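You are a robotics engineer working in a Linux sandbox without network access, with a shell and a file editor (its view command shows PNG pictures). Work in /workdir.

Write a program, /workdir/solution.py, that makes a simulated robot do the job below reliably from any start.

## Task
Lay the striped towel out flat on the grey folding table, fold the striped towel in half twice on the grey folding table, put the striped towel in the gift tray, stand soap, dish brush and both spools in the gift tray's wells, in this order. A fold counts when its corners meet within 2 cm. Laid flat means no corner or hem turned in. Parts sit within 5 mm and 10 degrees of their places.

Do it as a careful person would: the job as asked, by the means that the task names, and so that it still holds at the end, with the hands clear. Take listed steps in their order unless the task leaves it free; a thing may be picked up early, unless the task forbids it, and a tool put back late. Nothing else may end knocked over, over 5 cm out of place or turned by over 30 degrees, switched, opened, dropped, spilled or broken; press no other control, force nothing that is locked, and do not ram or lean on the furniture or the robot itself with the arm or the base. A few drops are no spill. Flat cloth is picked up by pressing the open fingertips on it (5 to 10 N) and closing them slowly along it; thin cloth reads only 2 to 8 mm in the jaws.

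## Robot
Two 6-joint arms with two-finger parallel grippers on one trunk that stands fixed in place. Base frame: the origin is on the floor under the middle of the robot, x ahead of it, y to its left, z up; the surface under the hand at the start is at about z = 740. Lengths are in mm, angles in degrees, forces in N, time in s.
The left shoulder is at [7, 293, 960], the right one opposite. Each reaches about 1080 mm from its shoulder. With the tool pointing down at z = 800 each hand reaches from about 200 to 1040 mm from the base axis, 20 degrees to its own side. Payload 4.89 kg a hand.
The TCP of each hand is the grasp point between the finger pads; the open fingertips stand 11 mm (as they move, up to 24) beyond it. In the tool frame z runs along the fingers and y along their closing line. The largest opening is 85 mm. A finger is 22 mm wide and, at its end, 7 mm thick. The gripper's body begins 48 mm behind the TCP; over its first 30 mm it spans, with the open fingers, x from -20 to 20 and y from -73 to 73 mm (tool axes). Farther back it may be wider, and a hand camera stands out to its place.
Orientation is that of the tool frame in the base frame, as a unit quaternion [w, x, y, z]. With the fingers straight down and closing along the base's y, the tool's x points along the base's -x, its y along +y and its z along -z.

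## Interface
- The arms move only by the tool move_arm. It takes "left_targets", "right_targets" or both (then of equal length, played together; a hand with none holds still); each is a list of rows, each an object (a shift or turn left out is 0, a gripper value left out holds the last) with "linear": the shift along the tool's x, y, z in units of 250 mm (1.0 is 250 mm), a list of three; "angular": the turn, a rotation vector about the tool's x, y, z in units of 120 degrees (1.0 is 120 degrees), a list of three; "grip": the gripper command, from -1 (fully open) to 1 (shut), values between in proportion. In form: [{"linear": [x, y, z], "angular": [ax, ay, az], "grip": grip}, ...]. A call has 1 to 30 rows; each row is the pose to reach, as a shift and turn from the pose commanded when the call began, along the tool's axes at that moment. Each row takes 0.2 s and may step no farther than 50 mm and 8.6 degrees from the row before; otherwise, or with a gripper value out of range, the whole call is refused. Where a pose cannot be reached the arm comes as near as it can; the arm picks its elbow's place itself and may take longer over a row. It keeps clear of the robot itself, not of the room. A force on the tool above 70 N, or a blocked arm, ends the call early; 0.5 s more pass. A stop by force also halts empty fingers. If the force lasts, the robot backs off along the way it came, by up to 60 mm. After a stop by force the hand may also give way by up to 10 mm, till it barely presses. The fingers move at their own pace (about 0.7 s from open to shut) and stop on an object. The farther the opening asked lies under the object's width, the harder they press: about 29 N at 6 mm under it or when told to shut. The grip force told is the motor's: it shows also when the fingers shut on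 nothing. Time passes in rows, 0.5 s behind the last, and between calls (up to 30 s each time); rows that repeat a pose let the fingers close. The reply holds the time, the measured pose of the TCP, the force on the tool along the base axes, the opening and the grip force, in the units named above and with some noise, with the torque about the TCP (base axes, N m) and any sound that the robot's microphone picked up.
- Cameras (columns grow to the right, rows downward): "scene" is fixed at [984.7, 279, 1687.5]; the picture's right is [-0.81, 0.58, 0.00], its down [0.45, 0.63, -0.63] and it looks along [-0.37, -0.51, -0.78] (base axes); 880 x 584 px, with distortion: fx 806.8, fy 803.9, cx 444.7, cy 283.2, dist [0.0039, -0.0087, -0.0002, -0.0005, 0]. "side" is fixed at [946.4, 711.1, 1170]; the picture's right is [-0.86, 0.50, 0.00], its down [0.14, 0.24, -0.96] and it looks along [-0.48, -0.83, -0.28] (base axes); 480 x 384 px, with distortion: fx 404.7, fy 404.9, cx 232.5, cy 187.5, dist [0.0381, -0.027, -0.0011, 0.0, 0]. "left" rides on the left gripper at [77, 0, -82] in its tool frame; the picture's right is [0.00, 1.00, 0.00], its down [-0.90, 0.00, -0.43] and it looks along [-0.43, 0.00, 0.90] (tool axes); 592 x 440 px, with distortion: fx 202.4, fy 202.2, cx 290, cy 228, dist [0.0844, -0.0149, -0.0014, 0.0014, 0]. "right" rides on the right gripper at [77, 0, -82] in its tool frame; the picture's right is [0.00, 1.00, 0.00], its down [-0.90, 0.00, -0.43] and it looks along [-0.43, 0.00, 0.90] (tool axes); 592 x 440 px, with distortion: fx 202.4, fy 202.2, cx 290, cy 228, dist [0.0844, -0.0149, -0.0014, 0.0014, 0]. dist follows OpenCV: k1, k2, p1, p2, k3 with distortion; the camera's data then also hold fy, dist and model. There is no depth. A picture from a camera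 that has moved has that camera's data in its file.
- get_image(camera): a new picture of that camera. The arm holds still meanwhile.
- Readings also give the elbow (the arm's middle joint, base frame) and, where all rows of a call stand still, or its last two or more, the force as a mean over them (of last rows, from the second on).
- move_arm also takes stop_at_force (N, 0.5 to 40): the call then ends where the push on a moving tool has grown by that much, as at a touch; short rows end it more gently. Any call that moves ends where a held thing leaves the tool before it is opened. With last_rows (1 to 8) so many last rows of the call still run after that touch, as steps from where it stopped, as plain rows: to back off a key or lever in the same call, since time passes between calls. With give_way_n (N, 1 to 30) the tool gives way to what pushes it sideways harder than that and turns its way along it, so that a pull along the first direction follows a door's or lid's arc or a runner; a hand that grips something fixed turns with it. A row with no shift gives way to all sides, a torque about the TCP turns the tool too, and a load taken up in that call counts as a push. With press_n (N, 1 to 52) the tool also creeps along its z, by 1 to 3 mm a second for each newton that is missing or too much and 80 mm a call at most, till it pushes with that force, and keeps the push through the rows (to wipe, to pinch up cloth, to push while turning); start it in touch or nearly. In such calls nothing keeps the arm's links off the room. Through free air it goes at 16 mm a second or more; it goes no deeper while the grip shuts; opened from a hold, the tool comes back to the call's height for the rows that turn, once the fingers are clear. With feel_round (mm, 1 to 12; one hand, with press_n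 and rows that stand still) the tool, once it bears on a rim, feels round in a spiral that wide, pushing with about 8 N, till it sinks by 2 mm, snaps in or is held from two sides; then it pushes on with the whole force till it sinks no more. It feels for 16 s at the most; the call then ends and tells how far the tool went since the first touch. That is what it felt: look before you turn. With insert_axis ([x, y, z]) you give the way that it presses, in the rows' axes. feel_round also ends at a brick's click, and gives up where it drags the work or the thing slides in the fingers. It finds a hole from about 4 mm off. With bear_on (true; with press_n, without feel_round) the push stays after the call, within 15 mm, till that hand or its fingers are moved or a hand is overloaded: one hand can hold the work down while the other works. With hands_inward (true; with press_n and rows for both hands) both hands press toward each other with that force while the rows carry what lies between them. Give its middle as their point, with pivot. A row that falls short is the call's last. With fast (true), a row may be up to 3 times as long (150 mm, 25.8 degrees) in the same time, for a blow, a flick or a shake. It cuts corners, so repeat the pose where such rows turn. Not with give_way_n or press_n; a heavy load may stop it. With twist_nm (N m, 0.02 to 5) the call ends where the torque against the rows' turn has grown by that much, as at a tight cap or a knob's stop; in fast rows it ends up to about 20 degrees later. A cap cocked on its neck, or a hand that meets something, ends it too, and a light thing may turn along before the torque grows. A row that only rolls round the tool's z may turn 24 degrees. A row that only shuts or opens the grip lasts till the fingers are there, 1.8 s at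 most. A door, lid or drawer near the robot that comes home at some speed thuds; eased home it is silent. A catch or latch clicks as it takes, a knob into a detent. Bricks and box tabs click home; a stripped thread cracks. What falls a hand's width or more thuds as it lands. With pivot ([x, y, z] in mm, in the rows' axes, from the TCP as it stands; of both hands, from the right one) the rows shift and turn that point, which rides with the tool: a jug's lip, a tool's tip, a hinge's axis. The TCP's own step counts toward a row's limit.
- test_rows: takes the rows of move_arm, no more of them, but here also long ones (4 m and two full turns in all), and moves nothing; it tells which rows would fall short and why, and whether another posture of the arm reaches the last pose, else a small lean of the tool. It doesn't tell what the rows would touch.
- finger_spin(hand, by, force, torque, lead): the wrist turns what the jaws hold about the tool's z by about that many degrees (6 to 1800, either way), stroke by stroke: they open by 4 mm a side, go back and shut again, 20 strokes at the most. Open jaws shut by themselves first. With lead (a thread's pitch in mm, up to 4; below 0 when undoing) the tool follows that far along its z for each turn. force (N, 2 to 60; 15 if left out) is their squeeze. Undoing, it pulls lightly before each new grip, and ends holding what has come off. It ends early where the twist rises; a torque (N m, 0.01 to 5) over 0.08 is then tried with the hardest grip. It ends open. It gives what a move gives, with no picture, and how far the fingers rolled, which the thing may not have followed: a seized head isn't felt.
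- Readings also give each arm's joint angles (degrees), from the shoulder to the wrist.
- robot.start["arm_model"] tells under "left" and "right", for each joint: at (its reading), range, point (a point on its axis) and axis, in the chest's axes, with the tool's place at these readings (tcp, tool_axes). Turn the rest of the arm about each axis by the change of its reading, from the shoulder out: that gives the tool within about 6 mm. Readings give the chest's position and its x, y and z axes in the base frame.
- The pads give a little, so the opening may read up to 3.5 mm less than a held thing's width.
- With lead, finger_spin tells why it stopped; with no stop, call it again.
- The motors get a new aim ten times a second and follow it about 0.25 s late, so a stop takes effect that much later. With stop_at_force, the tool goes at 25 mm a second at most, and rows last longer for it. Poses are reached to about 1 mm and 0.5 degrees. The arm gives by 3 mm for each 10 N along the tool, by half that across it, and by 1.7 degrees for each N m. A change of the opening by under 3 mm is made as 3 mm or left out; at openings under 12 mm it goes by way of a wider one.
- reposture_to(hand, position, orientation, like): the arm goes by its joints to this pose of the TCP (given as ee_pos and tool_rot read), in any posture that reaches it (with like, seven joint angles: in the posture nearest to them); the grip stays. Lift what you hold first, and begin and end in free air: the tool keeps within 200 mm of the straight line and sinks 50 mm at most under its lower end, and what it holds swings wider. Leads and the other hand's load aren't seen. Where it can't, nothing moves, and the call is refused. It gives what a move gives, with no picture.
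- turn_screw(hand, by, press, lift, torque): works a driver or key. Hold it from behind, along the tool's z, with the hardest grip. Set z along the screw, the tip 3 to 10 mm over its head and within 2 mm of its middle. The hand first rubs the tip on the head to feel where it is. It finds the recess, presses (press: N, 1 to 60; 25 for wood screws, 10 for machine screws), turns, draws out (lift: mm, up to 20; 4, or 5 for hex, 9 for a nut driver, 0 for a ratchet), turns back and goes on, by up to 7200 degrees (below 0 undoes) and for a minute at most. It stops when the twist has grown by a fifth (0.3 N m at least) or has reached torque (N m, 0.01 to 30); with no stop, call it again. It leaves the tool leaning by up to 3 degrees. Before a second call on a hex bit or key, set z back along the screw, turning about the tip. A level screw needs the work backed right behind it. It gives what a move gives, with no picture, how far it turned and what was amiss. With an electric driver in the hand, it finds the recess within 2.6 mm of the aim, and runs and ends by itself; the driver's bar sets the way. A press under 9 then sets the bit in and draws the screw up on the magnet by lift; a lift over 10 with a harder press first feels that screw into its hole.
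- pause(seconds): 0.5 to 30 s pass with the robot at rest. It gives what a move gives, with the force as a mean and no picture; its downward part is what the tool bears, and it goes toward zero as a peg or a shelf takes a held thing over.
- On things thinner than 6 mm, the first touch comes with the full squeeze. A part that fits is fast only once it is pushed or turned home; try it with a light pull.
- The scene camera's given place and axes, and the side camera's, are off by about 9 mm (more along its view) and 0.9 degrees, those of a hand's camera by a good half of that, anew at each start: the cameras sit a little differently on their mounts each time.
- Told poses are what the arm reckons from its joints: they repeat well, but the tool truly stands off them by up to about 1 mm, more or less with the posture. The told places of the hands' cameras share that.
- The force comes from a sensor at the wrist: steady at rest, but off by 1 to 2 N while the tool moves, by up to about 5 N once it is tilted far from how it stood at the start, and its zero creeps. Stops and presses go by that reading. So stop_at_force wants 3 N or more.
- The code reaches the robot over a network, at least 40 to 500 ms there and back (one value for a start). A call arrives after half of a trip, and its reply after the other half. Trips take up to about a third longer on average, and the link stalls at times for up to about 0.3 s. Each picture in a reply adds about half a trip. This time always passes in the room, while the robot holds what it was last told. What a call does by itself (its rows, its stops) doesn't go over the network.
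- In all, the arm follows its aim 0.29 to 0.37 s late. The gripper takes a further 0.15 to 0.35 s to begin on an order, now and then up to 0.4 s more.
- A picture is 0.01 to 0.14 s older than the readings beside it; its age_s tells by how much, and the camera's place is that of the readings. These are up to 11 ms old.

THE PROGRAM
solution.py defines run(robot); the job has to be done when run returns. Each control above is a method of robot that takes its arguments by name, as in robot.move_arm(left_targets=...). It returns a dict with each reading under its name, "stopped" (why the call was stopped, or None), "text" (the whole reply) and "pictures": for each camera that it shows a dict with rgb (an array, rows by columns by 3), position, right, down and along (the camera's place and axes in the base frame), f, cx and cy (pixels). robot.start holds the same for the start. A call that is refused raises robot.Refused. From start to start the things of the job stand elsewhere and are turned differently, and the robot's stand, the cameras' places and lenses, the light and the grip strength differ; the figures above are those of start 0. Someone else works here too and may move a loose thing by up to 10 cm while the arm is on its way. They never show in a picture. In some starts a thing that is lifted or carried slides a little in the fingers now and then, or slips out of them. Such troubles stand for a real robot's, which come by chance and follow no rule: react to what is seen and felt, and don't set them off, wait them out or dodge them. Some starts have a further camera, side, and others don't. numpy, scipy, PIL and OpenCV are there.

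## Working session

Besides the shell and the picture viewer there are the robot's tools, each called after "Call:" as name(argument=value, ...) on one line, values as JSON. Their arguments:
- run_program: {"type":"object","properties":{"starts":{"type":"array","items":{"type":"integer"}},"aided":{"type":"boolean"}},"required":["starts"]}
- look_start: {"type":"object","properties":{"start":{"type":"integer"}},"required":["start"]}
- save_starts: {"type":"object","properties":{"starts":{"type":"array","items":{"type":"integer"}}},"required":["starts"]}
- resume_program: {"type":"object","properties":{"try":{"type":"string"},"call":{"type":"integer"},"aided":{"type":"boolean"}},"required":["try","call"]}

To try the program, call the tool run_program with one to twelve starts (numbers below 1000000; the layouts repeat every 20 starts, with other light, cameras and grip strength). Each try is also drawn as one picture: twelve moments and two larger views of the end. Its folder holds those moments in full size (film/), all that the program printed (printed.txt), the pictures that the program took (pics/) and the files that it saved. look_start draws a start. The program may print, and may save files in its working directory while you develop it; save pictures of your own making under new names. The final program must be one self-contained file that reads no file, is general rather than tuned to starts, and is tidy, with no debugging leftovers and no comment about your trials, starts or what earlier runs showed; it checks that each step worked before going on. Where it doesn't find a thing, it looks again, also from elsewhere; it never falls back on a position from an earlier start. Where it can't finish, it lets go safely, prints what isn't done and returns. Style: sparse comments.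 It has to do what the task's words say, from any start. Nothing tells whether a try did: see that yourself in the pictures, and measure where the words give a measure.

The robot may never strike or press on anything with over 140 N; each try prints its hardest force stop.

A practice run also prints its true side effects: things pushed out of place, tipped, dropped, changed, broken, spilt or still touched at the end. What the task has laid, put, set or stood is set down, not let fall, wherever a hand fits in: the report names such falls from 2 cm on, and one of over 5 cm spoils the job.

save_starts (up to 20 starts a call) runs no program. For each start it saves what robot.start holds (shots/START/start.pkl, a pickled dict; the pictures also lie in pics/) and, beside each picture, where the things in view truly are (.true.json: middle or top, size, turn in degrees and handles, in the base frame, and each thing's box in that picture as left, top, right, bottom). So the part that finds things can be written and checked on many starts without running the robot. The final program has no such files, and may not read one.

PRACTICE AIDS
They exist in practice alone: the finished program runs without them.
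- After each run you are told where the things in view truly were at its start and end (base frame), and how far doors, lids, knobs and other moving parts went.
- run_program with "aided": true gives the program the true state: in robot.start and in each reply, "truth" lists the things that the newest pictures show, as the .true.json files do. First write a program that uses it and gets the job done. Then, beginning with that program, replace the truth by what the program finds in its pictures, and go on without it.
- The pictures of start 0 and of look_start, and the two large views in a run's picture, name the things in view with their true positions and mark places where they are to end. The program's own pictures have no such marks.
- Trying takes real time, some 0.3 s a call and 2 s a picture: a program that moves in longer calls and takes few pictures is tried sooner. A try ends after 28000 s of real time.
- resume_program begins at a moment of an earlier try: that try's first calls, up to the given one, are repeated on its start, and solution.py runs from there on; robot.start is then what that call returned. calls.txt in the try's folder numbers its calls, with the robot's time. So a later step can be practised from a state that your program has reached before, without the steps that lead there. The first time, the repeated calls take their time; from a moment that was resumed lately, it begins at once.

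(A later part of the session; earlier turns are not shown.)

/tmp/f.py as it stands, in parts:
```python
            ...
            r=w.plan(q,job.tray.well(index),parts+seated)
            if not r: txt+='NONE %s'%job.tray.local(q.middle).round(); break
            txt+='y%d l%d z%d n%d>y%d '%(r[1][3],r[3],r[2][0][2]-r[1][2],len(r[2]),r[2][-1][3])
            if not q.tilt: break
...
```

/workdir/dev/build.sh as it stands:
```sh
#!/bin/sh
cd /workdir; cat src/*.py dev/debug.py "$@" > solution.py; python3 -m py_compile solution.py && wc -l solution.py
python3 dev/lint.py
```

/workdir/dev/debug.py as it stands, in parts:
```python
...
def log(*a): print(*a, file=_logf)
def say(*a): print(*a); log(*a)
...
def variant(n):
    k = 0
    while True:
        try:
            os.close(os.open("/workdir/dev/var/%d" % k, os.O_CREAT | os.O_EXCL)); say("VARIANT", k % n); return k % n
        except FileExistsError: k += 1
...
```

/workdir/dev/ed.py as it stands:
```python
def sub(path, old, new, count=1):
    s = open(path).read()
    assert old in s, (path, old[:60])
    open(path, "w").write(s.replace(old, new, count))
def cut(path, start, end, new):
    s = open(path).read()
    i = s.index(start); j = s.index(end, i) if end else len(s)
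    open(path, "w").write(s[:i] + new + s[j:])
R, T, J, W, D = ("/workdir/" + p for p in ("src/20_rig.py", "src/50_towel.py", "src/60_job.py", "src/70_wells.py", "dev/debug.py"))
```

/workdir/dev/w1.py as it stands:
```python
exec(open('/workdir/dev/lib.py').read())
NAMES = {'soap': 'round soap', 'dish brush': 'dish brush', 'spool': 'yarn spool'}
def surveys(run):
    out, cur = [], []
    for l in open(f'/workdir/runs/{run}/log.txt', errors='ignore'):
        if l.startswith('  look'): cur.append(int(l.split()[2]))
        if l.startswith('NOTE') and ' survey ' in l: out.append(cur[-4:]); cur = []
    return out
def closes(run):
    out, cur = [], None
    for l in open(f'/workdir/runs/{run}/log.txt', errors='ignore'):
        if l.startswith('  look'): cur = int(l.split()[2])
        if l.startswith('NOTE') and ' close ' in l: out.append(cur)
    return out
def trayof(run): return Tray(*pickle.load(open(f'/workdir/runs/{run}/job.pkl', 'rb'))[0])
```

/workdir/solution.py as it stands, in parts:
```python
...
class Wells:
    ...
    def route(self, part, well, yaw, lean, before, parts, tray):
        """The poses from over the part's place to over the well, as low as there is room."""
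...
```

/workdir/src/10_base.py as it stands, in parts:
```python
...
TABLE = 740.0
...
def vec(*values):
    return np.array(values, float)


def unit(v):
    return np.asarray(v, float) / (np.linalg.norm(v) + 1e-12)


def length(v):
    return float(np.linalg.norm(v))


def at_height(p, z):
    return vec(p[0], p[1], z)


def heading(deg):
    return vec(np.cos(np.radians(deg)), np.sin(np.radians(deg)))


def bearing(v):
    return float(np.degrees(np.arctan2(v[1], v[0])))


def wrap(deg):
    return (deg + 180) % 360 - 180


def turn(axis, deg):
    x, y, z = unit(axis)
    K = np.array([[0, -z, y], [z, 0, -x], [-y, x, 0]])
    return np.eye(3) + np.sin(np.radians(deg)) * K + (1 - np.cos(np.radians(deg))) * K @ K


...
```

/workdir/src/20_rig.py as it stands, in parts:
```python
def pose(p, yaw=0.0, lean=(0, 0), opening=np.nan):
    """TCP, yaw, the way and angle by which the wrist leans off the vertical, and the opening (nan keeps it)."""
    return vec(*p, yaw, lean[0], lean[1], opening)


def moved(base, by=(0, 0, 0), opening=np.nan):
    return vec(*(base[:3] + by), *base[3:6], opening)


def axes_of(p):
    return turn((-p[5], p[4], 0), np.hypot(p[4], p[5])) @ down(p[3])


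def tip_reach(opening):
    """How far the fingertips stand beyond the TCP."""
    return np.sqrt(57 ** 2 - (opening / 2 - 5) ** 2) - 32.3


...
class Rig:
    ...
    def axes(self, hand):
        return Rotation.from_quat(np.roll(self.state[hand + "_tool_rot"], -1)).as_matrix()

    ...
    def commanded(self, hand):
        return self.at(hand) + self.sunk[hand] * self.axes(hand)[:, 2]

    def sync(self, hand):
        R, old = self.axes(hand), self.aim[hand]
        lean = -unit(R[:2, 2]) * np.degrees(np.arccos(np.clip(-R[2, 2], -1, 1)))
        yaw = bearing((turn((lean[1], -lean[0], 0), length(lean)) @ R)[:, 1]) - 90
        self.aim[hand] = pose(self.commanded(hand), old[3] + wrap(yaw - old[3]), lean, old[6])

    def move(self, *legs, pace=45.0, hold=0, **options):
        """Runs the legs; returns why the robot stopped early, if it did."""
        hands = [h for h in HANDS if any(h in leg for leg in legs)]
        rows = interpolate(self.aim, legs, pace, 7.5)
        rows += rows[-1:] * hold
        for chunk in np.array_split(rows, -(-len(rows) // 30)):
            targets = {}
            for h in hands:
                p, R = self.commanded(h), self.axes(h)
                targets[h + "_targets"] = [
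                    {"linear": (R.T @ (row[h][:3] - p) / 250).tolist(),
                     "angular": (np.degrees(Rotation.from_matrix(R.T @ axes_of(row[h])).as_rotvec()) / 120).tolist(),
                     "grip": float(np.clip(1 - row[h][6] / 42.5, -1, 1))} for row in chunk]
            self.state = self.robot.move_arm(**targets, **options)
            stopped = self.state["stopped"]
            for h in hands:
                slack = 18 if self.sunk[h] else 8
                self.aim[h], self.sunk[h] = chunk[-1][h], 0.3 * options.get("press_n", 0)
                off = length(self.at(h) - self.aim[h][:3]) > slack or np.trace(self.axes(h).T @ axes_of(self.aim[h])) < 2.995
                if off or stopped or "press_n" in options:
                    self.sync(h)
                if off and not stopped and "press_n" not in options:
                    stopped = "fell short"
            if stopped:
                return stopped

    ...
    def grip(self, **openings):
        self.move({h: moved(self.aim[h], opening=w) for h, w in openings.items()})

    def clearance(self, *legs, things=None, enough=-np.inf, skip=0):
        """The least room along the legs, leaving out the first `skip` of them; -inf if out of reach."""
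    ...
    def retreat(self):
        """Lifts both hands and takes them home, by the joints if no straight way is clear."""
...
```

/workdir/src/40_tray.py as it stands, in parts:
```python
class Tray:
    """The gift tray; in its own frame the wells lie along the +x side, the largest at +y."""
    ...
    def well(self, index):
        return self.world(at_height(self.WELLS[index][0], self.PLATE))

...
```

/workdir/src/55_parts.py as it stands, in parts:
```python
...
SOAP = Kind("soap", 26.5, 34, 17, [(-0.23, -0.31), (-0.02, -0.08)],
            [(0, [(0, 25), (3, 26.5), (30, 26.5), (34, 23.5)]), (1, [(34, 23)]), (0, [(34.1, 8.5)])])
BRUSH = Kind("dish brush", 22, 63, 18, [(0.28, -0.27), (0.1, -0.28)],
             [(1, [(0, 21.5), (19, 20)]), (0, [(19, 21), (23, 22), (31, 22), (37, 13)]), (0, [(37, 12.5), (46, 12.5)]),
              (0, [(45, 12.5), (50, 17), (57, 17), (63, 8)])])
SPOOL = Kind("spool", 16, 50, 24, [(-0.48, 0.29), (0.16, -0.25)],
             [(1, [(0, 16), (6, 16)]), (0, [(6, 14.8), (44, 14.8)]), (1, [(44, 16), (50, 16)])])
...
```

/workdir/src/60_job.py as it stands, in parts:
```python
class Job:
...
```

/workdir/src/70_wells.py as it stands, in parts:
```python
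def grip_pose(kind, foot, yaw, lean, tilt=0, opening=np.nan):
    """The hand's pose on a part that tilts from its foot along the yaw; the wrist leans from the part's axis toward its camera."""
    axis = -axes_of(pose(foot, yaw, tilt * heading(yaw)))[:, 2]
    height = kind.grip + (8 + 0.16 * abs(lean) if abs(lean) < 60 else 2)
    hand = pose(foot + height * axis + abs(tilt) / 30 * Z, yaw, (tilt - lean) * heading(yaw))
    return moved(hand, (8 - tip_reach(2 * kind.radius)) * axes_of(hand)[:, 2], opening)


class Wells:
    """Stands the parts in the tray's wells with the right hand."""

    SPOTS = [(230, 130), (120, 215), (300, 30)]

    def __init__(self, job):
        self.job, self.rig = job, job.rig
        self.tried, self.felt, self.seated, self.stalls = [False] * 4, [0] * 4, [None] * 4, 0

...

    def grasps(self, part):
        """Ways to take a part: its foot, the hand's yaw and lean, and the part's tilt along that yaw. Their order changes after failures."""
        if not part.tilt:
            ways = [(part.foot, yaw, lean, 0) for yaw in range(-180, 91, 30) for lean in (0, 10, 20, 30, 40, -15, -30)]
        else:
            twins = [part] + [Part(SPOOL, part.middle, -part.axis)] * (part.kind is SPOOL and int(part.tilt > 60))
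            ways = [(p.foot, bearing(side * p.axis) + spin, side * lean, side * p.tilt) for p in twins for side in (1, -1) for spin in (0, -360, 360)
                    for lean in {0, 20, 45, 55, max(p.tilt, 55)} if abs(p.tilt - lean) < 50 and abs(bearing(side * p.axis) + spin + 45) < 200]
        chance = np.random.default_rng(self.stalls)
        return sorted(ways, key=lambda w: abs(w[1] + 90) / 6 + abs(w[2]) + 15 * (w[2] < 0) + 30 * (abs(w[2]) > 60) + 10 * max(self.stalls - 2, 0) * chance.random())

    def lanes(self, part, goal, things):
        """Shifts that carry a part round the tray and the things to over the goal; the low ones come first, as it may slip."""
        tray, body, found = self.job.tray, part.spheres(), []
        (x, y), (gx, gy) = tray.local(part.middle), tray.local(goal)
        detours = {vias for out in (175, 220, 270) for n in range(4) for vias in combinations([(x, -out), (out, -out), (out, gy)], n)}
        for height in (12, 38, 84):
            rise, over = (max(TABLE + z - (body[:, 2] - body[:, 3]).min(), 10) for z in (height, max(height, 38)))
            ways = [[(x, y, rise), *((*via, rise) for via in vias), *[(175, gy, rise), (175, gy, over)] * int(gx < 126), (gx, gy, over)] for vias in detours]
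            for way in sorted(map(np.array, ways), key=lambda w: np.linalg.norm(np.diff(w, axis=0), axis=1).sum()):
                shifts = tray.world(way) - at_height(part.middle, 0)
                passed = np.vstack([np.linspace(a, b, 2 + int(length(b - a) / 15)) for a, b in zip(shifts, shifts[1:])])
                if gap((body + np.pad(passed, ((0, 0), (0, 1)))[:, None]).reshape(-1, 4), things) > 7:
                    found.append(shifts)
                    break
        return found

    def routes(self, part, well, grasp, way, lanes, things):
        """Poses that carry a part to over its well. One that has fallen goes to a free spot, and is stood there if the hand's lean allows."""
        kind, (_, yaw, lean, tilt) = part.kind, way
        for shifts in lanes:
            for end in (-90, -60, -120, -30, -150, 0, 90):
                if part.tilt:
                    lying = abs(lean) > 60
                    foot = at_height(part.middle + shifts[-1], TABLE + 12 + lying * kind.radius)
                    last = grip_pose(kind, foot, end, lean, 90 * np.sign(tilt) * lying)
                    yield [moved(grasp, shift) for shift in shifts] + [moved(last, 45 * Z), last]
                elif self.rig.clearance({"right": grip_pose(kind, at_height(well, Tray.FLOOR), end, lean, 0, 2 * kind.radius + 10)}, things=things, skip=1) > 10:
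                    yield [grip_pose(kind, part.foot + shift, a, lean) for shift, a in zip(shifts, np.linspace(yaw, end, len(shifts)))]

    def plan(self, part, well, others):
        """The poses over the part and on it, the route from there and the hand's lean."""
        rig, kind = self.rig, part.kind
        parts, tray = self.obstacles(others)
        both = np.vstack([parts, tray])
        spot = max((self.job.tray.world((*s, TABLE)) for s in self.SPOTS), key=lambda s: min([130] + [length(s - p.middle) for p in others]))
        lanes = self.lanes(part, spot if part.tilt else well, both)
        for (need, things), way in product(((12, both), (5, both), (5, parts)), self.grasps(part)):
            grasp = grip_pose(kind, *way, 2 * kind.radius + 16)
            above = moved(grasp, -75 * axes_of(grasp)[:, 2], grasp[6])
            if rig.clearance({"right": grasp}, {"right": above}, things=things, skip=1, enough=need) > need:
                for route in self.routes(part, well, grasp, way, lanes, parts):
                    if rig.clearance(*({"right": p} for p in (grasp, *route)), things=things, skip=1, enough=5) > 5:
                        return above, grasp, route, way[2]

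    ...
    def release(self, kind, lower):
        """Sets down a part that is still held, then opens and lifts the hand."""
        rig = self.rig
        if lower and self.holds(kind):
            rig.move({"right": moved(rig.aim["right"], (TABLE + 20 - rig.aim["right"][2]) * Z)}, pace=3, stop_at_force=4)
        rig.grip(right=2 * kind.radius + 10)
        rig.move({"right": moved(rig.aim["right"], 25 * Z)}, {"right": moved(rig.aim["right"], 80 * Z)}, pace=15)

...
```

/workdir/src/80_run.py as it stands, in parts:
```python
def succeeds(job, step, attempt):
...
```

```bash
cd /workdir; python3 - <<'E'
exec(open('/workdir/dev/ed.py').read())
sub(R,'''def tip_reach(''','''def pose_of(p, R, near, opening=np.nan):
    """The pose with the tool axes R whose yaw is closest to `near`."""
    lean = -unit(R[:2, 2]) * np.degrees(np.arccos(np.clip(-R[2, 2], -1, 1)))
    yaw = bearing((turn((lean[1], -lean[0], 0), length(lean)) @ R)[:, 1]) - 90
    return pose(p, near + wrap(yaw - near), lean, opening)


def tip_reach(''')
cut(R,"        R, old = self.axes(hand), self.aim[hand]\n","    def move(",'''        self.aim[hand] = pose_of(self.commanded(hand), self.axes(hand), self.aim[hand][3], self.aim[hand][6])

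''')
cut(W,"def grip_pose(","class Wells",'''def grip_pose(kind, foot, yaw, lean, axis=Z, opening=np.nan):
    """The hand's pose on a part; the wrist leans from the part's axis toward its camera, so the pads stay along that axis."""
    R = turn(np.cross(Z, axis), np.degrees(np.arccos(axis[2]))) @ axes_of(pose(foot, yaw, lean * heading(yaw + 180)))
    pad = foot + (kind.grip + (8 + 0.16 * abs(lean) if abs(lean) < 60 else 2)) * axis + 3 * (1 - axis[2]) * Z
    return pose_of(pad + (8 - tip_reach(2 * kind.radius)) * R[:, 2], R, yaw, opening)


''')
cut(W,"    def grasps(self, part):","    def lanes(",'''    def grasps(self, part):
        """Ways to take a part, as the hand's pose, its yaw and lean on the part and the part's axis. Failures shuffle their order."""
        kind, ways, chance = part.kind, [], np.random.default_rng(self.stalls)
        yaws = bearing(part.axis) % 15 + np.arange(-240, 150, 15) if part.tilt else range(-180, 91, 30)
        leans = (0, 10, 20, 30, 40, -15, -30) + (45, -45, 55, -55, 70, -70, 90, -90, 110, -110) * (part.tilt > 30)
        for axis, yaw, lean in product([part.axis, -part.axis][:1 + (kind is SPOOL and part.tilt > 60)], yaws, leans):
            hand = grip_pose(kind, part.middle - kind.height / 2 * axis, yaw, lean, axis, 2 * kind.radius + 16)
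            lowest = hand[2] - np.abs(axes_of(hand)[2]) @ (11, hand[6] / 2 + 7, tip_reach(hand[6]))
            if length(hand[4:6]) < 48 and lowest > TABLE + 2:
                cost = abs(yaw + 90) / 6 + abs(lean) / (1 + part.tilt / 20) + 15 * (lean < 0) + 30 * (abs(lean) > 60) + abs(axes_of(hand)[2, 1]) * 80
                ways.append((cost + 10 * max(self.stalls - 2, 0) * chance.random(), hand, yaw, lean, axis))
        return [way[1:] for way in sorted(ways, key=lambda way: way[0])]

''')
cut(W,"    def routes(self","    def plan(",'''    def routes(self, part, well, way, lanes, things):
        """Poses that carry a part to over its well. One that has fallen goes to a free spot, and is stood there if the hand's lean allows."""
        kind, (grasp, yaw, lean, axis) = part.kind, way
        for shifts, end in product(lanes, (-90, -60, -120, -30, -150, 0, 90)):
            if part.tilt:
                foot = at_height(part.middle + shifts[-1], TABLE + 12)
                last = grip_pose(kind, foot, end, lean)
                if abs(lean) > 60:
                    last = grip_pose(kind, foot + kind.radius * Z, wrap(yaw + end - bearing(axis) + 45) - 45, lean, at_height(heading(end), 0))
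                yield [moved(grasp, shift) for shift in shifts] + [moved(last, 45 * Z), last]
            elif self.rig.clearance({"right": grip_pose(kind, at_height(well, Tray.FLOOR), end, lean, Z, 2 * kind.radius + 10)}, things=things, skip=1) > 10:
                yield [grip_pose(kind, part.foot + shift, a, lean) for shift, a in zip(shifts, np.linspace(yaw, end, len(shifts)))]

''')
sub(W,'''            grasp = grip_pose(kind, *way, 2 * kind.radius + 16)
''','''            grasp = way[0]
''')
sub(W,"self.routes(part, well, grasp, way, lanes, parts)","self.routes(part, well, way, lanes, parts)")
sub(W,"        rig, kind = self.rig, part.kind\n        parts, tray","        rig = self.rig\n        parts, tray")
E
sed -i "s/txt+='y%d l%d z%d n%d>y%d '%(r\[1\]\[3\],r\[3\],r\[2\]\[0\]\[2\]-r\[1\]\[2\],len(r\[2\]),r\[2\]\[-1\]\[3\])/txt+='l%d z%d '%(r[3],r[2][0][2]-r[1][2])/; s/txt+='NONE %s'%job.tray.local(q.middle).round()/txt+='NONE %s %.0f'%(job.tray.local(q.middle).round(),bearing(q.axis))/" /tmp/f.py
python3 /tmp/f.py 0 up | grep -c NONE;  python3 /tmp/f.py 0 lie
```

```text
0
0| l70 z11 l45 z11 l0 z14 1s| l70 z11 l45 z11 l0 z14 0s| l70 z11 l45 z11 l0 z14 0s| l-55 z11 l0 z14 1s
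1| l-55 z11 l0 z14 0s| l70 z11 l45 z11 l0 z14 5s| l70 z11 l45 z11 l0 z14 0s| l70 z11 l45 z11 l0 z14 0s
2| l90 z11 l45 z11 l0 z14 0s| l55 z11 l0 z14 1s| l70 z11 l45 z11 l0 z14 0s| l70 z11 l45 z11 l0 z14 0s
3| l90 z11 l45 z11 l0 z14 2s| l110 z83 l45 z11 l0 z14 1s| l90 z11 l45 z11 l0 z14 0s| l110 z11 l45 z11 l0 z14 3s
4| l110 z11 l45 z11 l0 z14 0s| l90 z11 l45 z11 l0 z14 2s| l55 z11 l0 z14 0s| l70 z83 l45 z11 l0 z14 3s
5| l110 z11 l45 z11 l0 z14 0s| l110 z83 l45 z11 l0 z14 1s| l110 z11 l45 z11 l0 z14 1s| l70 z11 l45 z11 l0 z14 0s
6| l-70 z11 l45 z11 l0 z14 0s| l-70 z11 l45 z11 l0 z14 0s| l-45 z11 l0 z14 0s| l-45 z37 l0 z14 1s
7| l90 z11 l45 z11 l0 z14 0s| l90 z11 l45 z11 l0 z14 0s| l-55 z37 l0 z14 0s| l-45 z11 l0 z14 0s
8| l45 z11 l0 z14 1s| l110 z11 l45 z11 l0 z14 0s| l55 z11 l0 z14 1s| l70 z11 l45 z11 l0 z14 0s
9| l70 z11 l45 z11 l0 z14 0s| l-55 z11 l0 z14 0s| l-55 z11 l0 z14 1s| l45 z11 l0 z14 0s
10| l45 z11 l0 z14 0s| l-55 z83 l0 z14 1s| l-55 z11 l0 z14 0s| l70 z11 l45 z11 l0 z14 0s
11| l110 z11 l45 z11 l0 z14 0s| l110 z11 l45 z11 l0 z14 0s| l110 z11 l45 z11 l0 z14 1s| l90 z83 l45 z11 l0 z14 1s
12| l110 z11 l45 z11 l0 z14 0s| l90 z11 l45 z11 l0 z14 1s| l90 z11 l45 z11 l0 z14 0s| l110 z11 l45 z11 l0 z14 1s
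13| l70 z11 l45 z11 l0 z14 0s| l70 z11 l45 z11 l0 z14 0s| l70 z11 l45 z11 l0 z14 1s| l55 z11 l0 z14 0s
14| l70 z83 l55 z11 l0 z14 1s| l-45 z11 l0 z14 0s| l-55 z11 l0 z14 0s| l70 z11 l45 z11 l0 z14 0s
15| l-55 z11 l0 z14 1s| l55 z11 l0 z14 0s| l-45 z11 l0 z14 0s| l-55 z11 l0 z14 1s
16| l45 z11 l0 z14 0s| l70 z11 l45 z11 l0 z14 0s| l-55 z11 l0 z14 0s| l110 z11 l45 z11 l0 z14 1s
17| l-45 z11 l0 z14 0s| l55 z11 l0 z14 0s| l90 z11 l45 z11 l0 z14 1s| l70 z11 l45 z11 l0 z14 2s
18| l-55 z11 l0 z14 0s| l55 z11 l0 z14 0s| l-55 z11 l0 z14 0s| l70 z83 l45 z11 l0 z14 1s
19| l55 z11 l0 z14 0s| l55 z11 l0 z14 0s| l45 z11 l0 z14 0s| l90 z11 l45 z11 l0 z14 1s
```

```bash
cd /workdir; cat > dev/e29.py <<'E'
class Cap(Exception): pass
def run(robot):
    k = variant(4)
    job = Job(robot); rig = job.rig
    succeeds(job, job.survey_room, 0)
    with open("job.pkl", "wb") as f: pickle.dump((job.tray.place, rig.mounts, rig.wall, job.edge, job.middle, rig.aim), f)
    job.parts_mode = True
    rng = np.random.default_rng(int(os.getcwd().split("start")[-1]))
    w = Wells(job); dl = w.insert; todo = [SOAP, BRUSH, SPOOL] if k else [BRUSH, SPOOL]
    def insert(kind, index, route, lean):
        if kind in todo:
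            todo.remove(kind)
            p = route[-1]; off = rng.uniform(4, 48)
            if k == 0:
                q = moved(p, vec(110, 0, 12)); rig.move({"right": q}); q[4:6] = (lean + 45) * heading(p[3] + 180) if lean < 10 else (lean - 50) * heading(p[3] + 180); q[2] = TABLE + 62
                if rig.clearance({"right": q}) > 0: rig.move({"right": q})
                else: log("no tilt")
            else: rig.move({"right": moved(p, off * X)})
            rig.grip(right=2 * kind.radius + 14); log("NOTE dropped", kind.name, k and round(off))
            return False
        return dl(kind, index, route, lean)
    w.insert = insert
    sv = w.survey
    def survey(c):
        if rig.state["clock"] > 560: raise Cap
        return sv(c)
    w.survey = survey
    try:
        ok = any(succeeds(job, w.fill, a) for a in range(3))
    except Cap: ok = "time cap"
    rig.retreat(); say("END %.0f" % rig.state["clock"], ok)
E
rm -f dev/var/*; sh dev/build.sh dev/e29.py
```

```text
1753 solution.py
```

Call:
run_program(starts=[236,237,238,239,240,241,242,243,244,245,227,232], aided=true)

```text
start 236: the program ran to its end; ended at 323 s after 194 calls; force stops 0; side effects: none; picture: runs/082_start236/film.png
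truly, at the start (base frame, mm): striped towel middle [380.0, 97.0, 761.0], its own corners [[328.0, 194.0, 742.0], [419.0, 141.0, 741.0], [303.0, -19.0, 763.0], [408.0, 165.0, 758.0]], 24% lying open; grey folding table top [588.0, 103.0, 740.0], turned -90.0 degrees; gift tray top [408.0, -262.0, 745.0], turned -90.0 degrees; round soap middle [725.0, -488.0, 757.0], turned -135.0 degrees; dish brush middle [344.0, -446.0, 771.0], turned 128.0 degrees; yarn spool middle [679.0, -410.0, 765.0], turned -119.0 degrees; yarn spool middle [515.0, -479.0, 765.0], turned -159.0 degrees; gift tray middle [442.0, -262.0, 752.0], turned -90.0 degrees
truly, at the end (base frame, mm): striped towel middle [380.0, 97.0, 761.0], its own corners [[328.0, 194.0, 742.0], [419.0, 141.0, 741.0], [303.0, -19.0, 763.0], [408.0, 165.0, 758.0]], 24% lying open; grey folding table top [588.0, 103.0, 740.0], turned -90.0 degrees; gift tray top [408.0, -262.0, 745.0], turned -90.0 degrees; round soap middle [531.0, -177.0, 762.0], turned -134.0 degrees; dish brush middle [532.0, -245.0, 776.0], turned 121.0 degrees; yarn spool middle [532.0, -359.0, 770.0], turned -122.0 degrees; yarn spool middle [532.0, -305.0, 770.0], turned -159.0 degrees; gift tray middle [442.0, -262.0, 752.0], turned -90.0 degrees; folded baby jumper middle [428.0, 655.0, 752.0], turned -91.0 degrees
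VARIANT 0
END 323 True

start 237: the program ran to its end; ended at 379 s after 216 calls; force stops 0; side effects: none; picture: runs/082_start237/film.png
truly, at the start (base frame, mm): striped towel middle [540.0, 113.0, 763.0], its own corners [[469.0, 184.0, 741.0], [582.0, 148.0, 741.0], [451.0, 70.0, 743.0], [585.0, 175.0, 741.0]], 22% lying open; grey folding table top [688.0, 103.0, 740.0], turned -90.0 degrees; gift tray top [508.0, -262.0, 745.0], turned -90.0 degrees; round soap middle [803.0, -474.0, 757.0], turned 96.0 degrees; dish brush middle [398.0, -433.0, 771.0], turned -113.0 degrees; yarn spool middle [434.0, -534.0, 765.0], turned -162.0 degrees; yarn spool middle [574.0, -428.0, 765.0], turned -30.0 degrees; gift tray middle [542.0, -262.0, 752.0], turned -90.0 degrees
truly, at the end (base frame, mm): striped towel middle [540.0, 113.0, 763.0], its own corners [[469.0, 184.0, 741.0], [582.0, 148.0, 741.0], [451.0, 70.0, 743.0], [585.0, 175.0, 741.0]], 22% lying open; grey folding table top [688.0, 103.0, 740.0], turned -90.0 degrees; gift tray top [508.0, -261.0, 745.0], turned -90.0 degrees; round soap middle [632.0, -174.0, 762.0], turned 98.0 degrees; dish brush middle [632.0, -244.0, 776.0], turned -103.0 degrees; yarn spool middle [631.0, -305.0, 770.0], turned -163.0 degrees; yarn spool middle [632.0, -356.0, 770.0], turned -33.0 degrees; gift tray middle [542.0, -261.0, 752.0], turned -90.0 degrees
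VARIANT 0
END 379 True

start 238: the program ran to its end; ended at 574 s after 337 calls; force stops 0; side effects: none; picture: runs/082_start238/film.png
truly, at the start (base frame, mm): striped towel middle [563.0, 39.0, 761.0], its own corners [[527.0, 159.0, 741.0], [626.0, 87.0, 741.0], [493.0, 8.0, 746.0], [642.0, 60.0, 745.0]], 23% lying open; grey folding table top [738.0, 53.0, 740.0], turned -90.0 degrees; gift tray top [558.0, -312.0, 745.0], turned -90.0 degrees; round soap middle [610.0, -581.0, 757.0], turned 8.0 degrees; dish brush middle [551.0, -494.0, 771.0], turned -170.0 degrees; yarn spool middle [421.0, -390.0, 765.0], turned -70.0 degrees; yarn spool middle [763.0, -531.0, 765.0], turned 59.0 degrees; gift tray middle [592.0, -312.0, 752.0], turned -90.0 degrees
truly, at the end (base frame, mm): striped towel middle [563.0, 39.0, 761.0], its own corners [[527.0, 159.0, 741.0], [626.0, 87.0, 741.0], [493.0, 8.0, 746.0], [642.0, 60.0, 745.0]], 23% lying open; grey folding table top [738.0, 53.0, 740.0], turned -90.0 degrees; gift tray top [558.0, -312.0, 745.0], turned -90.0 degrees; round soap middle [680.0, -225.0, 762.0], turned 27.0 degrees; dish brush middle [680.0, -296.0, 776.0], turned 73.0 degrees; yarn spool middle [421.0, -390.0, 765.0], turned -70.0 degrees; yarn spool middle [763.0, -531.0, 765.0], turned 59.0 degrees; gift tray middle [592.0, -312.0, 752.0], turned -90.0 degrees
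VARIANT 2
Setback: not all parts could be stood in their wells.
END 574 time cap

start 239: the program ran to its end; ended at 609 s after 331 calls; force stops 0; side effects: none; picture: runs/082_start239/film.png
truly, at the start (base frame, mm): striped towel middle [452.0, 37.0, 768.0], its own corners [[454.0, 162.0, 741.0], [524.0, 59.0, 741.0], [373.0, 9.0, 742.0], [501.0, 83.0, 768.0]], 19% lying open; grey folding table top [638.0, 53.0, 740.0], turned -90.0 degrees; gift tray top [458.0, -312.0, 745.0], turned -90.0 degrees; round soap middle [720.0, -322.0, 757.0], turned 5.0 degrees; dish brush middle [431.0, -585.0, 771.0], turned -59.0 degrees; yarn spool middle [496.0, -473.0, 765.0], turned -112.0 degrees; yarn spool middle [581.0, -494.0, 765.0], turned 9.0 degrees; gift tray middle [492.0, -312.0, 752.0], turned -90.0 degrees
truly, at the end (base frame, mm): striped towel middle [452.0, 37.0, 768.0], its own corners [[454.0, 162.0, 741.0], [524.0, 59.0, 741.0], [373.0, 9.0, 742.0], [501.0, 83.0, 768.0]], 19% lying open; grey folding table top [638.0, 53.0, 740.0], turned -90.0 degrees; gift tray top [458.0, -312.0, 745.0], turned -90.0 degrees; round soap middle [581.0, -226.0, 762.0], turned -18.0 degrees; dish brush middle [567.0, -296.0, 780.0], turned -90.0 degrees; yarn spool middle [496.0, -473.0, 765.0], turned -112.0 degrees; yarn spool middle [581.0, -494.0, 765.0], turned 9.0 degrees; gift tray middle [492.0, -312.0, 752.0], turned -90.0 degrees
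VARIANT 3
Setback: not all parts could be stood in their wells.
END 609 time cap

start 240: the program ran to its end; ended at 431 s after 234 calls; force stops 0; side effects: none; picture: runs/082_start240/film.png
truly, at the start (base frame, mm): striped towel middle [558.0, -14.0, 760.0], its own corners [[542.0, 93.0, 741.0], [626.0, -5.0, 741.0], [462.0, -39.0, 741.0], [627.0, 32.0, 744.0]], 19% lying open; grey folding table top [688.0, 53.0, 740.0], turned -90.0 degrees; gift tray top [508.0, -312.0, 745.0], turned -90.0 degrees; round soap middle [530.0, -500.0, 757.0], turned -119.0 degrees; dish brush middle [845.0, -483.0, 771.0], turned 74.0 degrees; yarn spool middle [667.0, -540.0, 765.0], turned -45.0 degrees; yarn spool middle [865.0, -356.0, 765.0], turned -21.0 degrees; gift tray middle [542.0, -312.0, 752.0], turned -90.0 degrees
truly, at the end (base frame, mm): striped towel middle [558.0, -14.0, 760.0], its own corners [[542.0, 93.0, 741.0], [626.0, -5.0, 741.0], [462.0, -39.0, 741.0], [627.0, 32.0, 744.0]], 19% lying open; grey folding table top [688.0, 53.0, 740.0], turned -90.0 degrees; gift tray top [508.0, -312.0, 745.0], turned -90.0 degrees; round soap middle [632.0, -225.0, 762.0], turned -119.0 degrees; dish brush middle [632.0, -295.0, 776.0], turned 85.0 degrees; yarn spool middle [632.0, -356.0, 770.0], turned -45.0 degrees; yarn spool middle [633.0, -408.0, 770.0], turned -10.0 degrees; folded baby jumper middle [523.0, 605.0, 802.0], turned -90.0 degrees; gift tray middle [542.0, -312.0, 752.0], turned -90.0 degrees
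VARIANT 0
END 431 True

start 241: the program ran to its end; ended at 593 s after 268 calls; force stops 0; side effects: none; picture: runs/082_start241/film.png
truly, at the start (base frame, mm): striped towel middle [583.0, 37.0, 765.0], its own corners [[544.0, 165.0, 741.0], [637.0, 73.0, 741.0], [491.0, -15.0, 760.0], [664.0, 56.0, 741.0]], 21% lying open; grey folding table top [738.0, 103.0, 740.0], turned -90.0 degrees; gift tray top [558.0, -262.0, 745.0], turned -90.0 degrees; round soap middle [782.0, -384.0, 757.0], turned -3.0 degrees; dish brush middle [697.0, -489.0, 771.0], turned 167.0 degrees; yarn spool middle [510.0, -518.0, 765.0], turned 41.0 degrees; yarn spool middle [568.0, -479.0, 765.0], turned 11.0 degrees; gift tray middle [592.0, -262.0, 752.0], turned -90.0 degrees
truly, at the end (base frame, mm): striped towel middle [583.0, 37.0, 765.0], its own corners [[544.0, 165.0, 741.0], [637.0, 73.0, 741.0], [491.0, -15.0, 760.0], [664.0, 56.0, 741.0]], 21% lying open; grey folding table top [738.0, 103.0, 740.0], turned -90.0 degrees; gift tray top [558.0, -262.0, 745.0], turned -90.0 degrees; round soap middle [681.0, -175.0, 762.0], turned -122.0 degrees; dish brush middle [666.0, -245.0, 780.0], turned 163.0 degrees; yarn spool middle [510.0, -518.0, 765.0], turned 41.0 degrees; yarn spool middle [568.0, -479.0, 765.0], turned 11.0 degrees; gift tray middle [592.0, -262.0, 752.0], turned -90.0 degrees
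VARIANT 3
Setback: not all parts could be stood in their wells.
END 592 time cap

start 242: the program ran to its end; ended at 601 s after 267 calls; force stops 0; side effects: none; picture: runs/082_start242/film.png
truly, at the start (base frame, mm): striped towel middle [537.0, 15.0, 762.0], its own corners [[460.0, 127.0, 741.0], [566.0, 61.0, 741.0], [478.0, -38.0, 756.0], [626.0, 54.0, 742.0]], 22% lying open; grey folding table top [688.0, 53.0, 740.0], turned -90.0 degrees; gift tray top [508.0, -312.0, 745.0], turned -90.0 degrees; round soap middle [749.0, -568.0, 757.0], turned 105.0 degrees; dish brush middle [601.0, -586.0, 771.0], turned -84.0 degrees; yarn spool middle [527.0, -500.0, 765.0], turned -33.0 degrees; yarn spool middle [894.0, -323.0, 765.0], turned -30.0 degrees; gift tray middle [542.0, -312.0, 752.0], turned -90.0 degrees
truly, at the end (base frame, mm): striped towel middle [537.0, 15.0, 762.0], its own corners [[460.0, 127.0, 741.0], [566.0, 61.0, 741.0], [478.0, -38.0, 756.0], [626.0, 54.0, 742.0]], 22% lying open; grey folding table top [688.0, 53.0, 740.0], turned -90.0 degrees; gift tray top [508.0, -312.0, 745.0], turned -90.0 degrees; round soap middle [633.0, -225.0, 769.0], turned 102.0 degrees; dish brush middle [601.0, -586.0, 771.0], turned -84.0 degrees; yarn spool middle [527.0, -500.0, 765.0], turned -33.0 degrees; yarn spool middle [894.0, -323.0, 765.0], turned -30.0 degrees; gift tray middle [542.0, -312.0, 752.0], turned -90.0 degrees
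VARIANT 2
END 601 time cap

start 243: the program ran to its end; ended at 593 s after 345 calls; force stops 0; side effects: none; picture: runs/082_start243/film.png
truly, at the start (base frame, mm): striped towel middle [665.0, 2.0, 764.0], its own corners [[622.0, 120.0, 741.0], [712.0, 42.0, 741.0], [582.0, -105.0, 763.0], [713.0, 42.0, 743.0]], 25% lying open; grey folding table top [788.0, 103.0, 740.0], turned -90.0 degrees; gift tray top [608.0, -262.0, 745.0], turned -90.0 degrees; round soap middle [809.0, -458.0, 757.0], turned 72.0 degrees; dish brush middle [586.0, -489.0, 771.0], turned -163.0 degrees; yarn spool middle [507.0, -483.0, 765.0], turned -162.0 degrees; yarn spool middle [728.0, -487.0, 765.0], turned -148.0 degrees; gift tray middle [642.0, -262.0, 752.0], turned -90.0 degrees
truly, at the end (base frame, mm): striped towel middle [665.0, 2.0, 764.0], its own corners [[622.0, 120.0, 741.0], [712.0, 42.0, 741.0], [582.0, -105.0, 763.0], [713.0, 42.0, 743.0]], 25% lying open; grey folding table top [788.0, 103.0, 740.0], turned -90.0 degrees; gift tray top [608.0, -262.0, 745.0], turned -90.0 degrees; round soap middle [730.0, -177.0, 762.0], turned 86.0 degrees; dish brush middle [730.0, -245.0, 776.0], turned 99.0 degrees; yarn spool middle [507.0, -483.0, 765.0], turned -162.0 degrees; yarn spool middle [728.0, -487.0, 765.0], turned -148.0 degrees; gift tray middle [642.0, -262.0, 752.0], turned -90.0 degrees; folded baby jumper middle [628.0, 655.0, 752.0], turned -91.0 degrees
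VARIANT 1
Setback: not all parts could be stood in their wells.
END 593 time cap

start 244: the program ran to its end; ended at 583 s after 238 calls; force stops 0; side effects: none; picture: runs/082_start244/film.png
truly, at the start (base frame, mm): striped towel middle [488.0, 21.0, 760.0], its own corners [[451.0, 143.0, 741.0], [535.0, 71.0, 741.0], [397.0, -31.0, 762.0], [589.0, 65.0, 741.0]], 27% lying open; grey folding table top [688.0, 103.0, 740.0], turned -90.0 degrees; gift tray top [508.0, -262.0, 745.0], turned -90.0 degrees; round soap middle [760.0, -429.0, 757.0], turned 94.0 degrees; dish brush middle [665.0, -501.0, 771.0], turned 72.0 degrees; yarn spool middle [390.0, -474.0, 765.0], turned 177.0 degrees; yarn spool middle [509.0, -494.0, 765.0], turned 98.0 degrees; gift tray middle [542.0, -262.0, 752.0], turned -90.0 degrees
truly, at the end (base frame, mm): striped towel middle [488.0, 21.0, 760.0], its own corners [[451.0, 143.0, 741.0], [535.0, 71.0, 741.0], [397.0, -31.0, 762.0], [589.0, 65.0, 741.0]], 27% lying open; grey folding table top [688.0, 103.0, 740.0], turned -90.0 degrees; gift tray top [508.0, -262.0, 745.0], turned -90.0 degrees; round soap middle [631.0, -175.0, 762.0], turned -21.0 degrees; dish brush middle [615.0, -243.0, 773.0], turned 87.0 degrees; yarn spool middle [390.0, -474.0, 765.0], turned 177.0 degrees; yarn spool middle [509.0, -494.0, 765.0], turned 98.0 degrees; gift tray middle [542.0, -262.0, 752.0], turned -90.0 degrees
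VARIANT 1
Setback: not all parts could be stood in their wells.
END 583 time cap

start 245: the program ran to its end; ended at 580 s after 238 calls; force stops 0; side effects: none; picture: runs/082_start245/film.png
truly, at the start (base frame, mm): striped towel middle [613.0, 53.0, 764.0], its own corners [[554.0, 149.0, 741.0], [664.0, 82.0, 741.0], [523.0, -2.0, 741.0], [615.0, 146.0, 763.0]], 19% lying open; grey folding table top [738.0, 103.0, 740.0], turned -90.0 degrees; gift tray top [558.0, -262.0, 745.0], turned -90.0 degrees; round soap middle [822.0, -436.0, 757.0], turned 140.0 degrees; dish brush middle [583.0, -441.0, 771.0], turned -10.0 degrees; yarn spool middle [517.0, -545.0, 765.0], turned -147.0 degrees; yarn spool middle [750.0, -428.0, 765.0], turned -102.0 degrees; gift tray middle [592.0, -262.0, 752.0], turned -90.0 degrees
truly, at the end (base frame, mm): striped towel middle [613.0, 53.0, 764.0], its own corners [[554.0, 149.0, 741.0], [664.0, 82.0, 741.0], [523.0, -2.0, 741.0], [615.0, 146.0, 763.0]], 19% lying open; grey folding table top [738.0, 103.0, 740.0], turned -90.0 degrees; gift tray top [558.0, -262.0, 745.0], turned -90.0 degrees; round soap middle [680.0, -175.0, 762.0], turned 49.0 degrees; dish brush middle [508.0, -275.0, 767.0], turned 165.0 degrees; yarn spool middle [517.0, -545.0, 765.0], turned -147.0 degrees; yarn spool middle [750.0, -428.0, 765.0], turned -102.0 degrees; gift tray middle [592.0, -262.0, 752.0], turned -90.0 degrees
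VARIANT 1
Setback: not all parts could be stood in their wells.
END 580 time cap

start 227: the program ran to its end; ended at 579 s after 259 calls; force stops 0; side effects: none; picture: runs/082_start227/film.png
truly, at the start (base frame, mm): striped towel middle [447.0, 17.0, 761.0], its own corners [[352.0, 93.0, 741.0], [469.0, 75.0, 741.0], [401.0, -38.0, 755.0], [473.0, 103.0, 742.0]], 24% lying open; grey folding table top [638.0, 53.0, 740.0], turned -90.0 degrees; gift tray top [458.0, -312.0, 745.0], turned -90.0 degrees; round soap middle [598.0, -587.0, 757.0], turned -42.0 degrees; dish brush middle [496.0, -564.0, 771.0], turned 122.0 degrees; yarn spool middle [387.0, -500.0, 765.0], turned -5.0 degrees; yarn spool middle [768.0, -408.0, 765.0], turned 103.0 degrees; gift tray middle [492.0, -312.0, 752.0], turned -90.0 degrees
truly, at the end (base frame, mm): striped towel middle [447.0, 17.0, 761.0], its own corners [[352.0, 93.0, 741.0], [469.0, 75.0, 741.0], [401.0, -38.0, 755.0], [473.0, 103.0, 742.0]], 24% lying open; grey folding table top [638.0, 53.0, 740.0], turned -90.0 degrees; gift tray top [458.0, -312.0, 745.0], turned -90.0 degrees; round soap middle [597.0, -225.0, 772.0], turned -50.0 degrees; dish brush middle [496.0, -564.0, 771.0], turned 122.0 degrees; yarn spool middle [387.0, -500.0, 765.0], turned -5.0 degrees; yarn spool middle [768.0, -408.0, 765.0], turned 103.0 degrees; gift tray middle [492.0, -312.0, 752.0], turned -90.0 degrees; folded baby jumper middle [473.0, 605.0, 802.0], turned -90.0 degrees
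VARIANT 2
Setback: not all parts could be stood in their wells.
END 579 time cap

start 232: the program ran to its end; ended at 573 s after 269 calls; force stops 0; side effects: none; picture: runs/082_start232/film.png
truly, at the start (base frame, mm): striped towel middle [501.0, -56.0, 761.0], its own corners [[408.0, 29.0, 741.0], [539.0, 2.0, 741.0], [439.0, -143.0, 742.0], [522.0, 18.0, 744.0]], 22% lying open; grey folding table top [738.0, 53.0, 740.0], turned -90.0 degrees; gift tray top [558.0, -312.0, 745.0], turned -90.0 degrees; round soap middle [745.0, -512.0, 757.0], turned -103.0 degrees; dish brush middle [447.0, -489.0, 771.0], turned 93.0 degrees; yarn spool middle [525.0, -550.0, 765.0], turned -8.0 degrees; yarn spool middle [859.0, -541.0, 765.0], turned -146.0 degrees; gift tray middle [592.0, -312.0, 752.0], turned -90.0 degrees
truly, at the end (base frame, mm): striped towel middle [501.0, -56.0, 761.0], its own corners [[408.0, 29.0, 741.0], [539.0, 2.0, 741.0], [439.0, -143.0, 742.0], [522.0, 18.0, 744.0]], 22% lying open; grey folding table top [738.0, 53.0, 740.0], turned -90.0 degrees; gift tray top [558.0, -312.0, 745.0], turned -90.0 degrees; round soap middle [699.0, -226.0, 773.0], turned -97.0 degrees; dish brush middle [447.0, -489.0, 771.0], turned 93.0 degrees; yarn spool middle [525.0, -550.0, 765.0], turned -8.0 degrees; yarn spool middle [859.0, -541.0, 765.0], turned -146.0 degrees; gift tray middle [592.0, -312.0, 752.0], turned -90.0 degrees
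VARIANT 3
Setback: not all parts could be stood in their wells.
END 573 time cap
```

```bash
cd /workdir; cat > dev/wl.sh <<'E'
#!/bin/sh
# run start after count
grep -a "NOTE" runs/$1_start$2/log.txt | grep -v " tray \| hover \| down " | grep -a -A$4 "$3" | head -$4 | sed -e 's/NOTE //; s/False/0/g; s/True/1/g; s/\.0,/,/g; s/\.0\]/]/g; s/dish brush/brush/; s/true-est/e/' -e "s/[',]//g; s/  */ /g" | cut -c1-${5:-130}
E
for s in 238 242 243 227 232; do echo == $s; sh dev/wl.sh 082 $s "dropped soap" 9; done;  for s in 239 241 244 245; do echo == $s; sh dev/wl.sh 082 $s "dropped dish" 7; done
```

```text
== 238
dropped soap 22
74 survey [0 0 0 0] [(brush [550 -495 772] 0 0.87) (spool [762 -531 765] 0 0.97) (spool [421 -391 765] 0 0.93)] 
90 survey [0 0 0 0] [(brush [550 -495 772] 0 0.89) (spool [762 -531 765] 0 0.98) (spool [421 -390 765] 0 0.84)] 
107 survey [0 0 0 0] [(brush [550 -495 772] 0 0.89) (spool [762 -530 765] 0 0.97) (spool [421 -390 765] 0 0.96)] 
127 survey [0 0 0 0] [(brush [550 -495 772] 0 0.9) (spool [762 -531 765] 0 0.97) (spool [421 -391 765] 0 0.87)] 
147 survey [0 0 0 0] [(brush [550 -495 772] 0 0.88) (spool [763 -531 765] 0 0.97) (spool [421 -390 765] 0 0.94)] 
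166 survey [0 0 0 0] [(soap [688 -225 772] 21 0.72) (brush [550 -495 772] 0 0.91) (spool [763 -531 765] 0 0.97) (spool [421 -391 7
179 closer t22 0.71 e [1. 0.2 0.7] tilt 22
186 close [ 0.5 -0.3 0. ] 0.48 y-2 l0 t22 z32 e [0.5 0.5 0.7] tilt 22
== 242
dropped soap 8
99 survey [0 0 0 0] [(brush [601 -586 772] 0 0.92) (spool [527 -501 765] 0 0.98) (spool [894 -325 765] 0 0.97)] 
120 survey [0 0 0 0] [(soap [633 -225 771] 20 0.75) (brush [601 -587 772] 0 0.92) (spool [894 -324 765] 0 0.97) (spool [527 -501 7
136 closer t19 0.85 e [ 0.2 1.6 -0.1] tilt 19
144 close [0.4 0.5 0. ] 0.37 y-2 l0 t19 z32 e [-0.2 1.1 -0.1] tilt 19
162 survey [0 0 0 0] [(soap [633 -225 770] 19 0.79) (brush [600 -586 772] 0 0.89) (spool [893 -324 765] 0 0.96) (spool [527 -501 7
181 closer t19 0.85 e [ 0.2 1.5 -0.3] tilt 19
189 close [0.3 0.5 0. ] 0.38 y-1 l0 t19 z32 e [-0. 1. -0.3] tilt 19
207 survey [0 0 0 0] [(soap [632 -226 771] 19 0.7) (brush [601 -588 772] 0 0.89) (spool [526 -501 765] 0 0.97) (spool [893 -324 76
== 243
dropped soap 25
74 survey [0 0 0 0] [(soap [741 -176 771] 26 0.73) (brush [585 -490 772] 0 0.91) (spool [727 -487 765] 0 0.96) (spool [506 -483 76
86 closer t25 0.74 e [ 1.5 -0.1 -0.1] tilt 25
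93 close [ 0. -0.3 0. ] 0.48 y0 l0 t25 z31 e [ 1.5 0.2 -0.1] tilt 25
103 survey [0 0 0 0] [(soap [741 -176 770] 24 0.7) (brush [585 -490 772] 0 0.89) (spool [728 -487 765] 0 0.96) (spool [506 -483 76
113 closer t25 0.73 e [1.4 0. 0.2] tilt 25
119 close [-0.1 -0.2 0. ] 0.47 y0 l0 t25 z31 e [1.5 0.3 0.2] tilt 25
131 survey [0 0 0 0] [(brush [585 -489 772] 0 0.89) (spool [728 -487 765] 0 0.96) (spool [506 -483 765] 0 0.98)] 
149 survey [0 0 0 0] [(brush [585 -490 772] 0 0.86) (spool [728 -487 765] 0 0.97) (spool [506 -483 765] 0 0.97)] 
== 227
dropped soap 26
91 survey [0 0 0 0] [(brush [496 -566 772] 0 0.89) (spool [768 -409 765] 0 0.95) (spool [387 -500 765] 0 0.98)] 
111 survey [0 0 0 0] [(brush [497 -565 772] 0 0.88) (spool [769 -409 765] 0 0.98) (spool [388 -501 765] 0 0.94)] 
133 survey [0 0 0 0] [(brush [497 -565 772] 0 0.88) (spool [768 -409 765] 0 0.97) (spool [387 -500 765] 0 0.98)] 
155 survey [0 0 0 0] [(brush [497 -565 772] 0 0.89) (spool [768 -409 765] 0 0.98) (spool [388 -500 765] 0 0.94)] 
178 survey [0 0 0 0] [(brush [497 -565 772] 0 0.9) (spool [768 -409 765] 0 0.98) (spool [388 -501 765] 0 0.95)] 
202 survey [0 0 0 0] [(brush [497 -563 772] 0 0.86) (spool [768 -408 765] 0 0.97) (spool [388 -501 765] 0 0.93)] 
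226 survey [0 0 0 0] [(brush [496 -566 772] 0 0.88) (spool [768 -409 765] 0 0.94) (spool [387 -500 765] 0 0.98)] 
247 survey [0 0 0 0] [(brush [497 -565 772] 0 0.87) (spool [768 -408 765] 0 0.97) (spool [387 -501 765] 0 0.94)] 
== 232
dropped soap 30
76 survey [0 0 0 0] [(soap [698 -226 773] 39 0.71) (spool [858 -541 765] 0 0.9) (spool [524 -550 765] 0 0.91)] 
100 closer t38 0.69 e [1.7 0.3 0.5] tilt 38
107 close [0.5 0.1 0. ] 0.21 y0 l0 t38 z31 e [1.3 0.2 0.5] tilt 38
119 survey [0 0 0 0] [(brush [445 -490 772] 0 0.85) (spool [858 -542 765] 0 0.97) (spool [524 -550 765] 0 0.92)] 
136 survey [0 0 0 0] [(spool [524 -550 765] 0 0.93) (spool [858 -542 765] 0 0.95)] 
168 survey [0 0 0 0] [(brush [446 -490 772] 0 0.85) (spool [858 -542 765] 0 0.96) (spool [524 -550 765] 0 0.93)] 
189 survey [0 0 0 0] [(brush [445 -489 772] 0 0.86) (spool [524 -550 765] 0 0.97) (spool [858 -542 765] 0 0.95)] 
210 survey [0 0 0 0] [(soap [698 -226 774] 38 0.77) (brush [446 -490 772] 0 0.88) (spool [858 -542 765] 0 0.95) (spool [524 -550 7
== 239
dropped brush 15
431 survey [1 0 0 0] [(spool [497 -472 765] 0 0.93) (spool [581 -494 765] 0 0.96)] 
460 survey [1 0 0 0] [(spool [582 -494 765] 0 0.95) (spool [497 -472 765] 0 0.94)] 
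493 survey [1 0 0 0] [(spool [581 -494 765] 0 0.95) (spool [496 -473 765] 0 0.82)] 
493 setback not all parts could be stood in their wells 
528 survey [1 0 0 0] [(spool [582 -494 765] 0 0.96) (spool [497 -472 765] 0 0.93)] 
554 survey [1 0 0 0] [(spool [497 -472 765] 0 0.94) (spool [582 -494 765] 0 0.94)] 
== 241
dropped brush 20
199 survey [1 0 0 0] [(spool [568 -478 765] 0 0.96) (spool [509 -517 765] 0 0.98)] 
225 survey [1 0 0 0] [(spool [508 -516 765] 0 0.97) (spool [567 -478 765] 0 0.98)] 
250 survey [1 0 0 0] [(spool [568 -479 765] 0 0.97) (spool [509 -517 765] 0 0.98)] 
276 survey [1 0 0 0] [(spool [568 -478 765] 0 0.95) (spool [509 -517 765] 0 0.96)] 
306 survey [1 0 0 0] [(spool [568 -479 765] 0 0.97) (spool [509 -517 765] 0 0.97)] 
334 survey [1 0 0 0] [(spool [509 -516 765] 0 0.98) (spool [567 -479 765] 0 0.97)] 
== 244
dropped brush 24
248 survey [1 0 0 0] [(spool [388 -473 765] 0 0.98) (spool [508 -493 765] 0 0.97)] 
276 survey [1 0 0 0] [(spool [389 -473 765] 0 0.97) (spool [508 -493 765] 0 0.97)] 
305 survey [1 0 0 0] [(spool [389 -473 765] 0 0.98) (spool [508 -493 765] 0 0.98)] 
330 survey [1 0 0 0] [(spool [388 -473 765] 0 0.98) (spool [507 -493 765] 0 0.97)] 
362 survey [1 0 0 0] [(spool [389 -473 765] 0 0.97) (spool [508 -493 765] 0 0.97)] 
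391 survey [1 0 0 0] [(spool [389 -473 765] 0 0.97) (spool [508 -493 765] 0 0.98)] 
== 245
dropped brush 25
208 survey [1 0 0 0] [(spool [515 -546 765] 0 0.97) (spool [748 -428 765] 0 0.97)] 
238 survey [1 0 0 0] [(spool [515 -545 765] 0 0.96) (spool [748 -428 765] 0 0.97)] 
268 survey [1 0 0 0] [(spool [515 -545 765] 0 0.97) (spool [749 -428 765] 0 0.97)] 
296 survey [1 0 0 0] [(spool [516 -545 765] 0 0.97) (spool [748 -429 765] 0 0.97)] 
324 survey [1 0 0 0] [(spool [515 -545 765] 0 0.97) (spool [748 -428 765] 0 0.97)] 
357 survey [1 0 0 0] [(spool [516 -545 765] 0 0.97) (spool [748 -428 765] 0 0.97)] 
```

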